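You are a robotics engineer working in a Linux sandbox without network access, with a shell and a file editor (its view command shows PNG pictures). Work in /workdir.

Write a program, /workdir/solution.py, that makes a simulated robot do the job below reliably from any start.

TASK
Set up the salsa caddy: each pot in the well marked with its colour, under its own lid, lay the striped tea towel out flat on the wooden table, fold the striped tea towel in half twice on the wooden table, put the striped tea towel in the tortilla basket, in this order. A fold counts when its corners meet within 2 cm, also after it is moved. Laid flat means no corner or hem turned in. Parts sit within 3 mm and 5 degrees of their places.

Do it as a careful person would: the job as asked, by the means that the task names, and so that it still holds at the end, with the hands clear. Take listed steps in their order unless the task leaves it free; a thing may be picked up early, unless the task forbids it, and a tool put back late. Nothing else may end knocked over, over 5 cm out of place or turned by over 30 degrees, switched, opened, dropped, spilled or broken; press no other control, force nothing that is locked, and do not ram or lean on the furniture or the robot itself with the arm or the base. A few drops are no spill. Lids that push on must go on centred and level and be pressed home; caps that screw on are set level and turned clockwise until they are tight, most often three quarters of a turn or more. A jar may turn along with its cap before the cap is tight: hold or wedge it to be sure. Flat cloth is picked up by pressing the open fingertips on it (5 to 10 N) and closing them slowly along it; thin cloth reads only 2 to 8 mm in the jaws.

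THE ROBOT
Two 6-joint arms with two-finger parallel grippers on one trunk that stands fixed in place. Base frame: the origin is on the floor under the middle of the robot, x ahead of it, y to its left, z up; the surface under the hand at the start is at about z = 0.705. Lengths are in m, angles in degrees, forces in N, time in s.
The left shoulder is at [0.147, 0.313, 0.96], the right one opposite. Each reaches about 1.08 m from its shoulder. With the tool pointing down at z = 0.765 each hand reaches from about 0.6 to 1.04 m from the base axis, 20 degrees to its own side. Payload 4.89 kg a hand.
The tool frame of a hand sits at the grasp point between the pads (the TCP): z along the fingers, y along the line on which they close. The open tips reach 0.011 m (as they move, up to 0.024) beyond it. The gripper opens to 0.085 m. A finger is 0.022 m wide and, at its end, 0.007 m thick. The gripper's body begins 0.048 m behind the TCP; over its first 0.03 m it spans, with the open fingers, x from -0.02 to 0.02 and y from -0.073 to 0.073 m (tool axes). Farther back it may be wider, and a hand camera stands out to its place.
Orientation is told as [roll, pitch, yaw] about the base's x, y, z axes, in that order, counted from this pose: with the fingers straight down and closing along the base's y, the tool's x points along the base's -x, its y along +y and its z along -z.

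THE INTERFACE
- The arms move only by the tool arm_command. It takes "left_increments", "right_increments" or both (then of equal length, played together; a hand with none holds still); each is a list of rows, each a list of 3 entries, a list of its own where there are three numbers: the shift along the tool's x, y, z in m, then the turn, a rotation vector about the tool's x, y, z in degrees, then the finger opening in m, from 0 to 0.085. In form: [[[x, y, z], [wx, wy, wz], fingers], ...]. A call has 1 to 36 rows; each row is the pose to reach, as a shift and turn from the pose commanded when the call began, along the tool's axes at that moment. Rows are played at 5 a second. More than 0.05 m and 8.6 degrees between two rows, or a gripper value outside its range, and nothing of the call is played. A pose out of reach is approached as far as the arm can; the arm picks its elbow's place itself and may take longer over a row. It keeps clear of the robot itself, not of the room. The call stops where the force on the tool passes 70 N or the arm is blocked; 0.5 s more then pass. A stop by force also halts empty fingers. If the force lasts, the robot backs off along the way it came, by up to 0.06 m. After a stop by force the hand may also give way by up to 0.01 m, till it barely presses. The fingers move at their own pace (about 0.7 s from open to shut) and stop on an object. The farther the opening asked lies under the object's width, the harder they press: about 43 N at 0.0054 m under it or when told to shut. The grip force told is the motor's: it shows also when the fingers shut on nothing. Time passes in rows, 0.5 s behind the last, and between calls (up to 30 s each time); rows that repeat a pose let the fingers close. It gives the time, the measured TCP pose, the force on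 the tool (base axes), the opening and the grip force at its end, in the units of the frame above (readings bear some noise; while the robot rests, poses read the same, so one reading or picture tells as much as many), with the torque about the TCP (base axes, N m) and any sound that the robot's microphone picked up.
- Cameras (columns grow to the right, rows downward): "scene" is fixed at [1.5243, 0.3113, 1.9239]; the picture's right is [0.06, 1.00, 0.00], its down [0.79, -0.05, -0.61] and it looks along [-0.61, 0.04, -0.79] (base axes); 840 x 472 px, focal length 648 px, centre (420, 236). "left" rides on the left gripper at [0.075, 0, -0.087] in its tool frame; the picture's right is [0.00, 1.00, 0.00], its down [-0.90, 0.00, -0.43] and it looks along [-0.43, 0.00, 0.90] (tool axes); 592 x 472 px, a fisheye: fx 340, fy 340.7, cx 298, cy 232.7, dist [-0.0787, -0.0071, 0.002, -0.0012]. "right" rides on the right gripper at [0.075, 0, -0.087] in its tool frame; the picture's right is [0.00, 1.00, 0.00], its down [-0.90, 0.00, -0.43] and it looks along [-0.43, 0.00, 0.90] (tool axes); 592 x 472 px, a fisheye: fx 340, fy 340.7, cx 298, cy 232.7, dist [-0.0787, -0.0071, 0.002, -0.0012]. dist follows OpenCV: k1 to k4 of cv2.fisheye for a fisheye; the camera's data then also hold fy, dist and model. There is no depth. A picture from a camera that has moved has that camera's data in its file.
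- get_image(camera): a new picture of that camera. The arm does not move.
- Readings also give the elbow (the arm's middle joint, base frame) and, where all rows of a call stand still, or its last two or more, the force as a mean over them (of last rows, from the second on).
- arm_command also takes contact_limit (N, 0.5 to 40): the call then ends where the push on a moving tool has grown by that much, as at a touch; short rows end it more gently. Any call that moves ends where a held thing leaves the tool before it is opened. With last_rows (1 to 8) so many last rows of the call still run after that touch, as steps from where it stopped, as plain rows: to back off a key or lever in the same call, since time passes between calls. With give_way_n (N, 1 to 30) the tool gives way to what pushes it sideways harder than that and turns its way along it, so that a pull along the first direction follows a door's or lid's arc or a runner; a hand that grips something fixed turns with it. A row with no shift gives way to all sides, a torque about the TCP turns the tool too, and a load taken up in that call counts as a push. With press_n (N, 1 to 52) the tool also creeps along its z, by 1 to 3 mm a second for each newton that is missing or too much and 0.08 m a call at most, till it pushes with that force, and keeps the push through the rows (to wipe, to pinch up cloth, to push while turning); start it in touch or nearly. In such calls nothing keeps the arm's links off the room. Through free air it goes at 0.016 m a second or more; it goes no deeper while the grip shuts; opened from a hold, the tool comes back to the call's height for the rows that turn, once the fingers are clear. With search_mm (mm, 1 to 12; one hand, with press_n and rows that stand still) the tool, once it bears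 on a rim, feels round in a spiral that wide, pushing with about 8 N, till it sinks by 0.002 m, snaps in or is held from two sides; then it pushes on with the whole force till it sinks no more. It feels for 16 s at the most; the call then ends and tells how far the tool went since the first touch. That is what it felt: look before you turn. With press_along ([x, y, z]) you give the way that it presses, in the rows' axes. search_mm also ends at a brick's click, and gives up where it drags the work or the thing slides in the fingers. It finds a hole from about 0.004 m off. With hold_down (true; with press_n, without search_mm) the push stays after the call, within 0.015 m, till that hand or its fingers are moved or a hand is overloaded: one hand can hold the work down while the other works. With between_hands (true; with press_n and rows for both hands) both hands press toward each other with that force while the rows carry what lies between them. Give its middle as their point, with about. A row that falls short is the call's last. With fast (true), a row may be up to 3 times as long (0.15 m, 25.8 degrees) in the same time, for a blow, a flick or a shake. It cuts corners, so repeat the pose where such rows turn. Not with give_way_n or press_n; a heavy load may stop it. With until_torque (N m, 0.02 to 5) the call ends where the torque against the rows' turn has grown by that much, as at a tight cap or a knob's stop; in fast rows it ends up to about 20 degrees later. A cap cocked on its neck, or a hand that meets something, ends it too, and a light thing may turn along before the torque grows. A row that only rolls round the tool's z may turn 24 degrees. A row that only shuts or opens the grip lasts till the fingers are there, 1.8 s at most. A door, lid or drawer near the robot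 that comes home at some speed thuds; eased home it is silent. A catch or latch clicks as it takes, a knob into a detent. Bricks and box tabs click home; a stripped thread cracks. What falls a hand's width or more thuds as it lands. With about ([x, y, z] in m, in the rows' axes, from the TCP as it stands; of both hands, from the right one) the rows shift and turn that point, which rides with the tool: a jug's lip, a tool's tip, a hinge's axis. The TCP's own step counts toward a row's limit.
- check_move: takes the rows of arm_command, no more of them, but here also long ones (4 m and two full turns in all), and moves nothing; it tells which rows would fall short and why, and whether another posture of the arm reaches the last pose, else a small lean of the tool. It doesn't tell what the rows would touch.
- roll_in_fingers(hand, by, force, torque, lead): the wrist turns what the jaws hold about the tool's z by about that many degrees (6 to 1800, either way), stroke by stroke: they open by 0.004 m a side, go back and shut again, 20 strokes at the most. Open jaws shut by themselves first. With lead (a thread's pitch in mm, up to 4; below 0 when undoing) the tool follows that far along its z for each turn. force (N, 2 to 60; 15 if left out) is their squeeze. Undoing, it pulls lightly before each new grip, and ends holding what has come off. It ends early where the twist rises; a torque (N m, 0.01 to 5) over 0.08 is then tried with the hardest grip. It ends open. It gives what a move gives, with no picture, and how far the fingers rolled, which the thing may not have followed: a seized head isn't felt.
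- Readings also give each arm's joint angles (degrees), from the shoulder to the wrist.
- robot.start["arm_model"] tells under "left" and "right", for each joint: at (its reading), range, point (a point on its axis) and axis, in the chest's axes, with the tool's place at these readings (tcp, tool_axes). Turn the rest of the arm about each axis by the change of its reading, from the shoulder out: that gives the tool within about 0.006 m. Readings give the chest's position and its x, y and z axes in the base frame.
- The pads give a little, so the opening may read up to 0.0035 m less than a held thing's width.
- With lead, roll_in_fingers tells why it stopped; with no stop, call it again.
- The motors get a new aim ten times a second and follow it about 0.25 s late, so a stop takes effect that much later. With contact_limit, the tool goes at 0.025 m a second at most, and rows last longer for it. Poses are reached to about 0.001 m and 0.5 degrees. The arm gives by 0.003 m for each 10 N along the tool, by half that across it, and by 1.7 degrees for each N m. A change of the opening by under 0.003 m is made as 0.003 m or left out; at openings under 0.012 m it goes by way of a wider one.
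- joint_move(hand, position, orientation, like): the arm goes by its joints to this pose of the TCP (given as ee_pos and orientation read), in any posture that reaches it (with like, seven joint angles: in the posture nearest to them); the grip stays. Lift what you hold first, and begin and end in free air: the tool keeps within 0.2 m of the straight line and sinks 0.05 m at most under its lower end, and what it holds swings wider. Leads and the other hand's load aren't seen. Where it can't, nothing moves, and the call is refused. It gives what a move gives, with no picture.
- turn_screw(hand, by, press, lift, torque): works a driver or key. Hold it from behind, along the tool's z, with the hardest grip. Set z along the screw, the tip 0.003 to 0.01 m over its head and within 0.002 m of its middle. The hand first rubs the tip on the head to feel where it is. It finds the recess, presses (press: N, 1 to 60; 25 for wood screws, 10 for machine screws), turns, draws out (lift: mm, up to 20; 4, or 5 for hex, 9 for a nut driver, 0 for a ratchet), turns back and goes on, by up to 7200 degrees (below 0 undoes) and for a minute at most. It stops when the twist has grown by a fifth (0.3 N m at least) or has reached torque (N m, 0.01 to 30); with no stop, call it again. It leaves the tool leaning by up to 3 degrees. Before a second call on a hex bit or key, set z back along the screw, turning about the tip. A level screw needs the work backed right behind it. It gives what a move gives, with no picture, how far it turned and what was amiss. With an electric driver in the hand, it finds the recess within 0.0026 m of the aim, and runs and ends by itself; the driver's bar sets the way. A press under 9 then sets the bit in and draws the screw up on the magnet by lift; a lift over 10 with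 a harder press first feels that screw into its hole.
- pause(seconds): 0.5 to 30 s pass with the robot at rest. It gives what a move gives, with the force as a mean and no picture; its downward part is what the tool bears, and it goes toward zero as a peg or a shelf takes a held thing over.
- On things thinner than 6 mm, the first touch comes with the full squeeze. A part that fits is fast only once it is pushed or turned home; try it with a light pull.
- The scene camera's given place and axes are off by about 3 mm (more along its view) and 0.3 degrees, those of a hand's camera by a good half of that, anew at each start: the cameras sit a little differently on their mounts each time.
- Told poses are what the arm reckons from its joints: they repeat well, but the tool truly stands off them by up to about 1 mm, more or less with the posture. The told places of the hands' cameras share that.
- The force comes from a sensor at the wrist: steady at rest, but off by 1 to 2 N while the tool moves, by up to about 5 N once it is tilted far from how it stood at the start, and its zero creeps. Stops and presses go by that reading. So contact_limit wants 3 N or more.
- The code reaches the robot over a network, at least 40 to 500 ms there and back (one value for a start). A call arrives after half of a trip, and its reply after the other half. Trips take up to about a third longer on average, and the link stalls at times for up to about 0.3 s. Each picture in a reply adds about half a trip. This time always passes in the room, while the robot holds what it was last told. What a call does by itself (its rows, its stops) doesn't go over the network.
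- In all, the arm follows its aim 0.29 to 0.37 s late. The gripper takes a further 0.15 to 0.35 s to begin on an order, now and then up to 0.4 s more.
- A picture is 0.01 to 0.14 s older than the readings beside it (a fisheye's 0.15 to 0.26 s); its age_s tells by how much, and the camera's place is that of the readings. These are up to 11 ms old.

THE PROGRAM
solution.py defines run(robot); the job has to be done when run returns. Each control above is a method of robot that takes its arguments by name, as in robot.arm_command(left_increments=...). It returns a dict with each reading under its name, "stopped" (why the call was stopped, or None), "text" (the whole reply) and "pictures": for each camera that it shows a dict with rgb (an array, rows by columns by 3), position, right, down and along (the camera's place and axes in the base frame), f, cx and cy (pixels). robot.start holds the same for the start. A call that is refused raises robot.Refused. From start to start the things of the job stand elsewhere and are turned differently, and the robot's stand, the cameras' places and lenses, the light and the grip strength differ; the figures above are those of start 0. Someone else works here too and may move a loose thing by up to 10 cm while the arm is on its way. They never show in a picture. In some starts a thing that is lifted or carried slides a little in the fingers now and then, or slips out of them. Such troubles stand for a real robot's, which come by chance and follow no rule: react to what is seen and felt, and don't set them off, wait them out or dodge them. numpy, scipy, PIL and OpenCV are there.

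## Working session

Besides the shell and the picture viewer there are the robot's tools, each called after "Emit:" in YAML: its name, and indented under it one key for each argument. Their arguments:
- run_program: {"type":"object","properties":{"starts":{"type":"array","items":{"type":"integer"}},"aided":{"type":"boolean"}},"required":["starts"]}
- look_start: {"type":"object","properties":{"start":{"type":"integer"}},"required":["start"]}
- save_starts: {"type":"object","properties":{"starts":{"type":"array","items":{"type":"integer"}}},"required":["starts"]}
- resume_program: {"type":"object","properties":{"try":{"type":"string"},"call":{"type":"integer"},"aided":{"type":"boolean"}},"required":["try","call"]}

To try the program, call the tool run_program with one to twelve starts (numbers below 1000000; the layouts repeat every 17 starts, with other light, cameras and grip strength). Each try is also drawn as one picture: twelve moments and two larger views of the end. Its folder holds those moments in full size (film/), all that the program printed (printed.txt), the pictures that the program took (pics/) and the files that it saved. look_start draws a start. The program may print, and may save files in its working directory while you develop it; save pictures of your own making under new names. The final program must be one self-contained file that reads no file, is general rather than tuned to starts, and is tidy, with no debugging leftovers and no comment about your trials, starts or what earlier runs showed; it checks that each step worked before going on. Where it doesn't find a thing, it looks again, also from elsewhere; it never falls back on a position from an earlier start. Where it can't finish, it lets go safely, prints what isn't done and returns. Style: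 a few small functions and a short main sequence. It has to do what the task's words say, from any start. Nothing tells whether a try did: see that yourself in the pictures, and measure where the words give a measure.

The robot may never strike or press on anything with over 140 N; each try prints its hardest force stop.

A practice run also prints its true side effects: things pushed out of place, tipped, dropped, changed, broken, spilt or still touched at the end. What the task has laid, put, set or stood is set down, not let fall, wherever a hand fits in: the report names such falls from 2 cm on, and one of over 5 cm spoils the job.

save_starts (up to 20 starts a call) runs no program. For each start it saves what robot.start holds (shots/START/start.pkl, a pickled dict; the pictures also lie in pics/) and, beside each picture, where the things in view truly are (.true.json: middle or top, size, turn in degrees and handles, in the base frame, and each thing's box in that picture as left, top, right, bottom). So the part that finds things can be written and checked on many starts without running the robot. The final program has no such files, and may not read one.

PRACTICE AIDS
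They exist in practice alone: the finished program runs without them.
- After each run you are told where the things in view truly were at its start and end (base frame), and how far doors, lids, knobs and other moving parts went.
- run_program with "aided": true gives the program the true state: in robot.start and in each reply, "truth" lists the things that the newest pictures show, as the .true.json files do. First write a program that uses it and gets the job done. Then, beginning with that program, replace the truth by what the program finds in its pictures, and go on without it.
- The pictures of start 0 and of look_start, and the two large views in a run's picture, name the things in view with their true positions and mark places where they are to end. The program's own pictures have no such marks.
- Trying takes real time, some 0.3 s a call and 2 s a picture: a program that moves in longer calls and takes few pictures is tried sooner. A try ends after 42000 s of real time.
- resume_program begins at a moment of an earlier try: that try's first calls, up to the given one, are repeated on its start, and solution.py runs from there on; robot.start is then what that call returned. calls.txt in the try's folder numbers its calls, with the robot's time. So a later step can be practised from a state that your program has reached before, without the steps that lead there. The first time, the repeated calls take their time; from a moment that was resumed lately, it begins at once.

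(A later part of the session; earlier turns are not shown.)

```bash
cd /workdir; ls; wc -l src/*.py dev/*.py | tail -40
```

```text
build.py
dev
m.py
mock.py
montage.py
pics
runs
seq.py
shots
solution.py
src
start0
t1.py
t10.py
t11.py
t12.py
t13.py
t14.py
t15.py
t16.py
t17.py
t18.py
t19.py
t2.py
t20.py
t21.py
t22.py
t23.py
t24.py
t25.py
t26.py
t27.py
t28.py
t29.py
t3.py
t30.py
t31.py
t32.py
t33.py
t34.py
t35.py
t36.py
t37.py
t38.py
t39.py
t4.py
t40.py
t41.py
t42.py
t43.py
t44.py
t45.py
t5.py
t6.py
t7.py
t8.py
t9.py
tr.py
v.py
viz
x.sh
z.py
zr.py
zs.py
zz.py
    24 dev/e40.py
    22 dev/e41.py
    13 dev/e42.py
    14 dev/e43.py
    15 dev/e44.py
    22 dev/e45.py
    19 dev/e46.py
    23 dev/e47.py
     8 dev/e48.py
    19 dev/e49.py
    34 dev/e50.py
    35 dev/e51.py
    21 dev/e52.py
    21 dev/e53.py
    10 dev/e54.py
    28 dev/e55.py
     6 dev/e56.py
    11 dev/e57.py
     6 dev/e58.py
    44 dev/e6.py
     9 dev/e7.py
    25 dev/e9.py
    27 dev/flat.py
    25 dev/full.py
    17 dev/gaps.py
    31 dev/kin.py
    34 dev/log.py
    11 dev/logs.py
     9 dev/obl.py
   197 dev/old50b.py
   208 dev/old50c.py
   259 dev/old60.py
   335 dev/old60b.py
   337 dev/old60c.py
   389 dev/old60d.py
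    39 dev/old_cloth.py
     1 dev/par.py
    33 dev/reach.py
    49 dev/x.py
  4180 total
```

```bash
cd /workdir; cat src/60_towel.py
```

```text
# ---------------------------------------------------------------- handling the towel

PINCH, TOUCH = 0.04, TABLE + 0.026          # the opening for a pinch; the TCP's height with the fingertips on the table
OTHER = {'left': 'right', 'right': 'left'}
Fold = namedtuple('Fold', 'before opening lean rest tilt leave')
Fold.__doc__ = """The towel's size before; the far hand's opening and its lean away from the near one; where the hands set
the fold down, from the middle of the table's edge, and how tilted; where they then go, ahead and up."""
FOLDS = (Fold(np.array([WIDE, LONG]), opening=PINCH, lean=0, rest=(0.245, 0), tilt=0, leave=(0.035, 0.008)),
         Fold(np.array([LONG / 2, WIDE]), opening=0.048, lean=12, rest=(0.19, -0.03), tilt=12, leave=(0.008, 0.048)))
PACKET = np.array([WIDE / 2, LONG / 2])


def at_both_ends(fold, half, *poses, opening=None):
    """Waypoints for the hands at the ends of a fold, from poses (middle, height, heading, tilt) of it."""
    return {hand: [To(at(xy + side * half * ray(angle), TOUCH + rise), angle, opening,
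                      chain([0, tilt, 0], max(side, 0) * fold.lean * at(ray(angle + 90), 0)))
                   for xy, rise, angle, tilt in poses] for hand, side in SIDE.items()}


class Towel:
    """Works on the towel in the room between the table's edge, the caddy and the basket."""

    def __init__(self, arms, caddy):
        wells = np.array(list(caddy.wells.values()))
        self.arms, self.holding, self.crest = arms, set(), None
        self.edge, self.y = wells[:, 0].mean() - 0.14, wells[:, 1].min() - 0.33
        self.edge = self.find_edge()
        self.basket = self.find_basket(np.array([self.edge + 0.46, self.y + 0.07]))
        self.home = self.basket.middle

    # looking

    def aside(self, hand):
        return To(at((self.edge + 0.12, self.y + 0.42 * SIDE[hand]), 1.08), 0, OPEN)

    def view(self, xy, z=TABLE + 0.455, yaw=0):
        self.arms.move({'left': [To(at(xy, z), yaw, OPEN)], 'right': [self.aside('right')]})
        return self.arms.picture('left')

    def room(self):
        return Grid((self.edge, self.edge + 0.36), (self.y - 0.275, self.y + 0.275), 0.002)

    def look(self):
        """The towel on the table; it is fetched there if it lies in the basket."""
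        for shift in ((0, 0), (0, 0), (0.05, 0.1), (0.05, -0.1)):
            cloth = Cloth(self.view(np.add((self.edge + 0.175, self.y), shift)), self.room())
            if cloth.area > 0.008:
                return cloth
            self.fetch(self.look_in_basket())
        raise GiveUp('the towel is not to be seen')

    def look_in_basket(self):
        middle = self.basket.middle
        return Cloth(self.view((min(middle[0] + 0.01, 0.83), middle[1]), TABLE + 0.3), Grid.around(middle, 0.2, 0.002), TABLE + 0.01)

    def look_closely(self):
        """The whole of the folded towel."""
        cloth = self.look()
        return Cloth(self.view(cloth.box().middle + (0.02, 0), TABLE + 0.3), self.room()).whole()

    def find_edge(self):
        for shift in (0, -0.08, 0.08):
            edge = find_table_edge(self.view((self.edge + 0.175 + shift, self.y)))
            if edge:
                return edge + 0.004
        raise GiveUp("the table's edge is not to be seen")

    def find_basket(self, near):
        for shift in ((0, 0), (-0.05, 0.15), (-0.05, -0.15)):
            basket = find_basket(self.view(near + shift - (0.04, 0), TABLE + 0.345), near + shift)
            if basket:
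                return basket._replace(middle=basket.middle + 0.002)
        raise GiveUp('the tortilla basket is not to be seen')

    # moving the basket

    def slide_basket(self, goal):
        """Take the basket by its left wall and slide it to a place, square to the table's edge."""
        arms, wall = self.arms, (BASKET[1] + 0.006) / 2
        for _ in range(5):
            middle, angle, _ = self.basket
            print('BASKET', r3(middle - goal), angle)
            if np.linalg.norm(middle - goal) < 0.012 and abs(angle) < 4:
                return
            grasp, end = at(middle + wall * ray(angle + 90), TABLE + 0.04), at(goal + (0, wall), TABLE + 0.04)
            lean = max(np.linalg.norm(lean_to_reach('left', position + 0.1 * UP)) for position in (grasp, end))
            arms.move({'left': [To(grasp + rise * UP, angle, 0.045, lean * at(ray(angle - 90), 0)) for rise in (0.1, 0.03)]})
            if not arms.move({'left': [arms.toward('left', grasp)]}, step=0.005, contact_limit=5):
                arms.move({'left': [To(opening=0.002)]})
                if 0.003 < arms.opening('left') < 0.02:
                    arms.move({'left': [To(end, 0, lean=(0, -lean, 0))]}, step=0.012)
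                    middle = goal
                arms.move({'left': [To(opening=0.03)]})
            arms.move({'left': [arms.above('left', 0.08)]})
            self.basket = self.find_basket(middle)
        raise GiveUp('the tortilla basket cannot be moved')

    def make_room(self):
        """Ease the basket back from its own place as far as the flat towel needs."""
        self.slide_basket(self.home + (np.clip(self.edge + 0.495 - self.home[0], 0, 0.035), 0))

    # taking hold, carrying and letting go

    def holds(self, hand):
        return self.arms.opening(hand) > 0.0004

    def carry(self, ways, step=0.035):
        if self.arms.move(ways, step) or not all(map(self.holds, self.holding)):
            raise Lost

    def hover(self, spots):
        """Bring the hands to just above {hand: waypoint}; those that come from afar come from higher up."""
        afar = any(np.linalg.norm(self.arms.position(hand)[:2] - spot.position[:2]) > 0.05 for hand, spot in spots.items())
        self.carry({hand: [spot._replace(position=at(spot.position, TOUCH + rise), opening=spot.opening or PINCH)
                           for rise in (0.13, 0.04)[not afar:]] for hand, spot in spots.items()}, 0.045)

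    def gather(self, spots, draw=0.0, force=6):
        """Shut the jaws on cloth at {hand: waypoint}; meanwhile the hands may draw inward, so that the inner fingers stay put."""
        arms = self.arms
        self.hover(spots)
        arms.move({hand: [arms.above(hand, -0.048)] for hand in spots}, step=0.005, contact_limit=4)
        if max(arms.position(hand)[2] for hand in spots) < TOUCH + 0.022:
            arms.move({hand: [To(), To()] for hand in spots}, press_n=force)
            arms.move({hand: [aim._replace(position=aim.position - share * draw * SIDE[hand] * at(ray(aim.yaw + 90), 0),
                                           opening=aim.opening + share * (0.012 - aim.opening)) for share in (1 / 3, 2 / 3, 1)]
                       for hand, aim in arms.aim.items() if hand in spots}, step=0.004, press_n=force)
            arms.move({hand: [arms.above(hand, 0.003)._replace(opening=0)] for hand in spots})

    def pinch(self, spots, draw=0.0, force=6):
        """Gather cloth and lift it a little; tells whether each of the hands holds some."""
        arms = self.arms
        self.gather(spots, draw, force)
        arms.move({hand: [arms.above(hand, 0.03)] for hand in spots}, step=0.015)
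        self.holding |= {hand for hand in spots if self.holds(hand) and arms.aim[hand].opening == 0}
        return self.holding >= set(spots)

    def abreast(self, span, *way, opening=None):
        """Waypoints (distance from the table's edge, height) for both hands, side by side."""
        return {hand: [To(at((max(self.edge + x, 0.31), self.y + span / 2 * side), TOUCH + rise), 0, opening) for x, rise in way]
                for hand, side in SIDE.items()}

    def stretch(self, height, most):
        """Hold the towel up between the hands and part them till it is taut; gives the span."""
        def span():
            return np.linalg.norm(self.arms.position('left') - self.arms.position('right'))
        self.carry(self.abreast(np.clip(span() - 0.015, 0.17, most), (0.18, height)))
        self.arms.move(self.abreast(most, (0.18, height)), step=0.005, contact_limit=3)
        if not all(map(self.holds, SIDE)):
            raise Lost
        print('   SPAN', r3(span() - 0.004))
        return span() - 0.004

    def spread(self, span, way, x):
        """Draw the stretched towel down onto the table. The pinched ends land moving inward, so that no tip
        gets under them, and the opening fingers stroke them out again."""
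        self.carry(self.abreast(span, *way, (x, 0.025)), 0.03)
        self.carry(self.abreast(span - 0.04, (x + np.copysign(0.02, way[-1][0] - x), 0.002)), 0.008)
        self.arms.move({hand: [To()] + out for hand, out in self.abreast(span + PINCH + 0.012, (x, 0.002), opening=PINCH).items()},
                       step=0.006, press_n=3)
        self.rise()

    def rise(self):
        self.arms.move({hand: [self.arms.above(hand, 0.09)] for hand in self.holding})
        self.holding = set()

    def let_go(self, hands):
        arms = self.arms
        for hand in hands:
            arms.move({hand: [To(opening=PINCH), arms.above(hand, max(0.9 - arms.position(hand)[2], 0)), self.aside(hand)]})
        self.holding -= set(hands)

    def put_down(self):
        """Lay whatever is still held down in the middle of the room and let go."""
        arms = self.arms
        self.holding = set(filter(self.holds, self.holding))
        self.let_go(sorted(set(SIDE) - self.holding))
        if self.holding:
            way = ((0.1, 1.0), (0.17, TOUCH + 0.015)) if len(self.holding) == 2 else ((-0.08, 1.15), (0.17, TOUCH + 0.015))
            arms.move({hand: [To(at((self.edge + 0.16, self.y + y * SIDE[hand]), z), 0) for y, z in way] for hand in self.holding})
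            arms.move({hand: [To(opening=PINCH)] for hand in self.holding})
            self.rise()

    def fetch(self, cloth):
        """Bring the towel from the basket back onto the table."""
        if cloth.area > 0.004:
            if self.pinch({'left': To(cloth.pinch_spot(self.basket.middle, [90], 0.008)[0], 0)}):
                self.arms.move({'left': [To(at(self.basket.middle, TABLE + 0.42))]})
            self.put_down()

    # laying it out flat

    def take_tip(self, cloth, tip, hand, attempt):
        """Pinch along the stripes or across them: a slanting pinch would crease the corner into a dog-ear."""
        angles = wrap(cloth.stripes(tip.point + 0.03 * tip.inward) + np.array([0, 90]), 180, heading(tip.inward))
        yaws = sorted(wrap(angles + 90 * SIDE[hand]), key=abs)
        yaws = [wrap(yaws[0], 180) if abs(yaws[0]) > 130 else yaws[0]] + [yaw for yaw in yaws[1:] if abs(yaw) < 110]
        xy, angle = cloth.pinch_spot(tip.point + 0.033 * tip.inward, np.add(yaws, 90), 0.004 + 0.003 * attempt)
        return self.pinch({hand: To(xy, angle - 90)}, force=6 + attempt)

    def take_tail(self, holder):
        """Let the towel hang from one hand, trail its lowest corner over the table and take that with the other hand.
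        Where it hangs short, it is trailed once more and lower."""
        hand, side, arms = OTHER[holder], SIDE[holder], self.arms
        start, path = np.array([self.edge + 0.08, self.y - 0.13 * side]), np.array([0.17, 0.35 * side])
        for way in (((0.3, 0.36), (0.75, 0.34), (1, 0.22)), ((0.1, 0.22), (0.45, 0.16), (0.8, 0.14), (0.95, 0.08))):
            self.carry({holder: [arms.above(holder, 0.15), To(at(start, TOUCH + 0.53), 0), To(), To()], hand: [self.aside(hand)]}, 0.045)
            self.carry({holder: [To(at(start + share * path, TOUCH + rise)) for share, rise in way]}, 0.03)
            for attempt in range(3):
                self.carry({hand: [To(at(start + (0.1, 0.03 * side), TABLE + 0.32), 0, OPEN)]}, 0.045)
                cloth = Cloth(arms.picture(hand), self.room())
                tip = cloth.area > 0.003 and min(cloth.tips(), key=lambda tip: unit(path) @ tip.point + 0.01 * np.clip(tip.flaw, 1, 3))
                print('   TAIL', tip and r3([np.linalg.norm(tip.point - arms.position(holder)[:2]), tip.flaw], 2))
                if not tip or np.linalg.norm(tip.point - arms.position(holder)[:2]) < 0.2:
                    break
                if self.take_tip(cloth, tip, hand, attempt):
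                    return
            self.carry({hand: [self.aside(hand)]}, 0.045)
        raise Lost

    def open_up(self, cloth, attempt):
        """Stretch the towel between opposite corners and lay it down, which brings a long hem to the top.
        A short span shows that the first hand has missed its corner, so that hand takes the new tail."""
        tips = sorted(cloth.tips(), key=lambda tip: np.clip(tip.flaw, 1, 2) + 3 * tip.bulk)
        tip = tips[attempt // 2 % len(tips)]
        holder = 'right' if tip.point[1] < cloth.points[:, 1].mean() else 'left'
        self.arms.move({OTHER[holder]: [self.aside(OTHER[holder])]})
        if not self.take_tip(cloth, tip, holder, attempt % 2):
            raise Lost
        self.take_tail(holder)
        span = self.stretch(0.31, 0.45)
        if span < 0.39:
            self.let_go([holder])
            self.take_tail(OTHER[holder])
            span = self.stretch(0.31, 0.45)
        self.spread(span, [(0.4, 0.3)], 0.07)

    def lay_by_hem(self, hem):
        """Lift the towel by the ends of a long hem and draw it onto the table again, the same face up."""
        if not self.pinch({hand: To(getattr(hem, hand), heading(hem.left - hem.right) - 90) for hand in SIDE}, draw=0.017):
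            raise Lost
        high = WIDE + 0.032
        span = self.stretch(high, LONG - 0.06)
        if hem.side > 0:
            self.spread(span, [(-0.04, high), (-0.04, high - 0.14)], WIDE - 0.006)
        else:
            self.spread(span, [(WIDE + 0.142, high)], 0.048)

    def stroke_out(self, cloth, corner):
        """Push a turned-in corner outward with the closed fingertips."""
        outward = unit(np.sign(corner - cloth.box().middle)) @ [ray(cloth.box().angle), ray(cloth.box().angle + 90)]
        hand = 'left' if outward[1] > 0 else 'right'
        start, yaw = corner - 0.07 * outward, wrap(heading(outward) - 90, 180)
        self.carry({hand: [To(at(start, TOUCH + rise), yaw, 0) for rise in (0.13, 0.005)], OTHER[hand]: [self.aside(OTHER[hand])]})
        self.arms.move({hand: [To(at(corner, TOUCH + 0.003))]}, step=0.005, contact_limit=5)
        self.arms.move({hand: [self.arms.above(hand, 0.09)]})

    def flatten(self):
        """Lay the towel by a long hem till it is flat; open it up where no such hem shows or that does not help."""
        passes, failures = 0, 0
        for _ in range(60):
            cloth = self.look()
            whole = cloth.whole()
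            print('LOOK', r3([whole.area / LONG / WIDE, whole.unevenness()], 2), r3([c.flaw for c in whole.corners()], 1), r3(whole.box().size))
            if whole.unevenness() < 1:
                return whole
            ears, hems = whole.dog_ears(), cloth.long_hems()
            try:
                if ears and passes in (3, 6):
                    print('DO stroke', len(ears))
                    for corner in ears:
                        self.stroke_out(whole, corner)
                    passes += 1
                elif hems and passes < 8 and failures < 2:
                    hem = hems[(failures + (passes == 5)) % len(hems)]
                    print('DO hem', hem.side)
                    self.lay_by_hem(hem)
                    passes += 1
                else:
                    print('DO open')
                    passes = 0
                    self.open_up(cloth, failures)
                failures = 0
            except Lost:
                print('LOST')
                failures += 1
                self.put_down()
        raise GiveUp('the towel does not lie flat')

    # folding and stowing

    def bare_hem(self, cloth):
        """A pinch mostly takes only the upper of two hems. Then draw that one back from the middle and smooth it out again.
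        Gives the places on the lower one and on the first fold at which to lift the towel."""
        arms, (hem, spine), white = self.arms, cloth.halving_line((0, 0.013)), cloth.white_side()
        way, yaw = unit(spine - hem), heading(spine - hem)

        def middle_of_hem(inset):
            picture = arms.picture('right')
            return find_step(picture, find_step(picture, hem, way, 0.02) + inset * way, white, 0.004) - inset * way

        self.hover({'right': To(hem + 0.02 * way, yaw, 0.032),
                    'left': To(spine, yaw, FOLDS[1].opening, FOLDS[1].lean * at(ray(yaw + 90), 0))})
        spine, hem = find_step(arms.picture('left'), spine - 0.01 * way, white, 0.005) + 0.01 * way, middle_of_hem(0.016)
        self.gather({'right': To(hem + 0.02 * way, yaw, 0.032)}, force=5)
        print('TOP', arms.opening('right'), r3(hem, 4), r3(spine, 4))
        if not self.holds('right'):
            raise Lost
        if arms.opening('right') > 0.004:
            self.holding = {'right'}
            return hem + 0.02 * way, spine
        arms.move({'right': [arms.above('right', 0.008), To(at(hem + 0.047 * way, TOUCH + 0.012))]}, step=0.005)
        hem = middle_of_hem(0.007)
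        print('BOTTOM', r3(hem, 4))
        arms.move({'right': [To(at(hem + 0.049 * way, TOUCH + rise)) for rise in (0.012, 0.005)]}, step=0.005)
        arms.move({'right': [To(), To()]}, press_n=5)
        arms.move({'right': [To(opening=opening) for opening in (0.01, 0.023, 0.036, 0.036)]}, press_n=5)
        arms.move({'right': [arms.above('right', 0.035)]})
        return hem + 0.0015 * way, spine

    def fold(self, line, fold):
        """Lift the towel by both ends of its middle line, so that the halves hang together. Turn it square to the
        table's edge and draw it over that onto the table again, the fold ahead."""
        arms, (near, far) = self.arms, line
        middle, start, half = (near + far) / 2, heading(far - near), np.linalg.norm(far - near) / 2
        openings = {'right': PINCH, 'left': fold.opening}
        for shift in (0, 0.003, 0.006):
            spots = at_both_ends(fold, half, (middle + shift * ray(start), 0, start, 0))
            held = self.pinch({hand: spots[hand][0]._replace(opening=openings[hand]) for hand in SIDE if hand not in self.holding})
            print('GRIP', 1 + (fold is FOLDS[1]), arms.opening('right'), arms.opening('left'))
            if held:
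                break
        else:
            raise Lost
        half = np.linalg.norm((arms.position('left') - arms.position('right'))[:2]) / 2
        high, rest = fold.before[1] / 2 + 0.035, np.add((self.edge, self.y), fold.rest)
        back = np.array([max(self.edge - 0.05, 0.3), rest[1]])
        aloft = [(middle + (back - middle) * share, high, start + (90 - start) * share, 0) for share in np.linspace(0, 1, 5)]
        self.carry(at_both_ends(fold, half - 0.0015, *aloft, (back, 0.07, 90, 0)), 0.025)
        self.carry(at_both_ends(fold, half - 0.0005, ((self.edge + 0.03, rest[1]), 0.03, 90, 0),
                                (rest - (0.025, 0), 0.025, 90, fold.tilt), (rest, 0.008, 90, fold.tilt)), 0.02)
        arms.move({hand: [To(opening=0.02)] for hand in SIDE})
        arms.move(at_both_ends(fold, half, (rest + (fold.leave[0], 0), fold.leave[1], 90, fold.tilt)), step=0.012)
        self.rise()
        self.crest = rest, half

    def fold_and_check(self, cloth, fold, after):
        """Make a fold, again if the pinch failed, and check the shape that it leaves."""
        for _ in range(3):
            try:
                self.fold(cloth.halving_line((0.016, 0.016)) if fold is FOLDS[0] else self.bare_hem(cloth), fold)
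            except Lost:
                print('LOST IN FOLD')
                self.put_down()
            cloth = self.look_closely()
            print('FOLDED', 1 + (fold is FOLDS[1]), r3(cloth.box().size), r3(cloth.area / cloth.box().size.prod(), 2))
            if cloth.measures(after):
                return cloth
            if not cloth.measures(fold.before):
                break
        raise Lost

    def take_again(self):
        """Take the ends of the last fold, which still stand up, by their faces. The fingers ahead do most of the closing."""
        arms, fold, (rest, half) = self.arms, FOLDS[1], self.crest

        def free_hands(ahead, rise, opening):
            ways = at_both_ends(fold, half, (rest + (ahead, 0), rise, 90, fold.tilt), opening=opening)
            return {hand: way for hand, way in ways.items() if hand not in self.holding}

        self.carry(free_hands(0.012, 0.12, 0.045), 0.045)
        for rise in (0.005, 0.002):
            self.carry(free_hands(0.012, 0.035, 0.045))
            arms.move(free_hands(0.012, rise, 0.045), step=0.005, contact_limit=6)
            arms.move(free_hands(-0.002, rise, 0), step=0.004)
            self.holding = set(filter(self.holds, SIDE))
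            print('AGAIN', rise, arms.opening('right'), arms.opening('left'))
            if len(self.holding) == 2:
                return
        raise Lost

    def stow(self):
        """Bring the basket up behind the folded towel, lift the fold over the rim and draw the rest in after it."""
        rest, half = self.crest
        self.slide_basket(rest + (0.173, 0))
        self.take_again()
        way = ((-0.16, 0.085, 0), (-0.07, 0.09, 0), (0.005, 0.05, -10), (0.04, 0.03, -17), (0.06, 0.014, -17))
        self.carry(at_both_ends(FOLDS[1], half - 0.001, *[((self.basket.middle[0] + x, rest[1]), rise, 90, tilt) for x, rise, tilt in way]), 0.018)
        self.arms.move({hand: [To(opening=0.02)] for hand in SIDE})
        self.rise()
        cloth = self.look_in_basket().whole()
        print('FOLDED', 3, r3(cloth.box().size), r3(cloth.area / cloth.box().size.prod(), 2), r3(cloth.box().middle - self.basket.middle))
        if not cloth.measures(PACKET) or np.linalg.norm(cloth.box().middle - self.basket.middle) > 0.035:
            raise Lost

    def put_away(self):
        """Fold the flat towel twice and stow it; begin again from the flat towel whenever that goes wrong."""
        self.make_room()
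        for _ in range(6):
            try:
                cloth = self.fold_and_check(self.flatten(), FOLDS[0], FOLDS[1].before)
                self.fold_and_check(cloth, FOLDS[1], PACKET)
                self.stow()
                return self.slide_basket(self.home)
            except Lost:
                print('LOST FOLD')
                self.put_down()
                self.make_room()
        raise GiveUp('the towel is not folded and in the basket')
```

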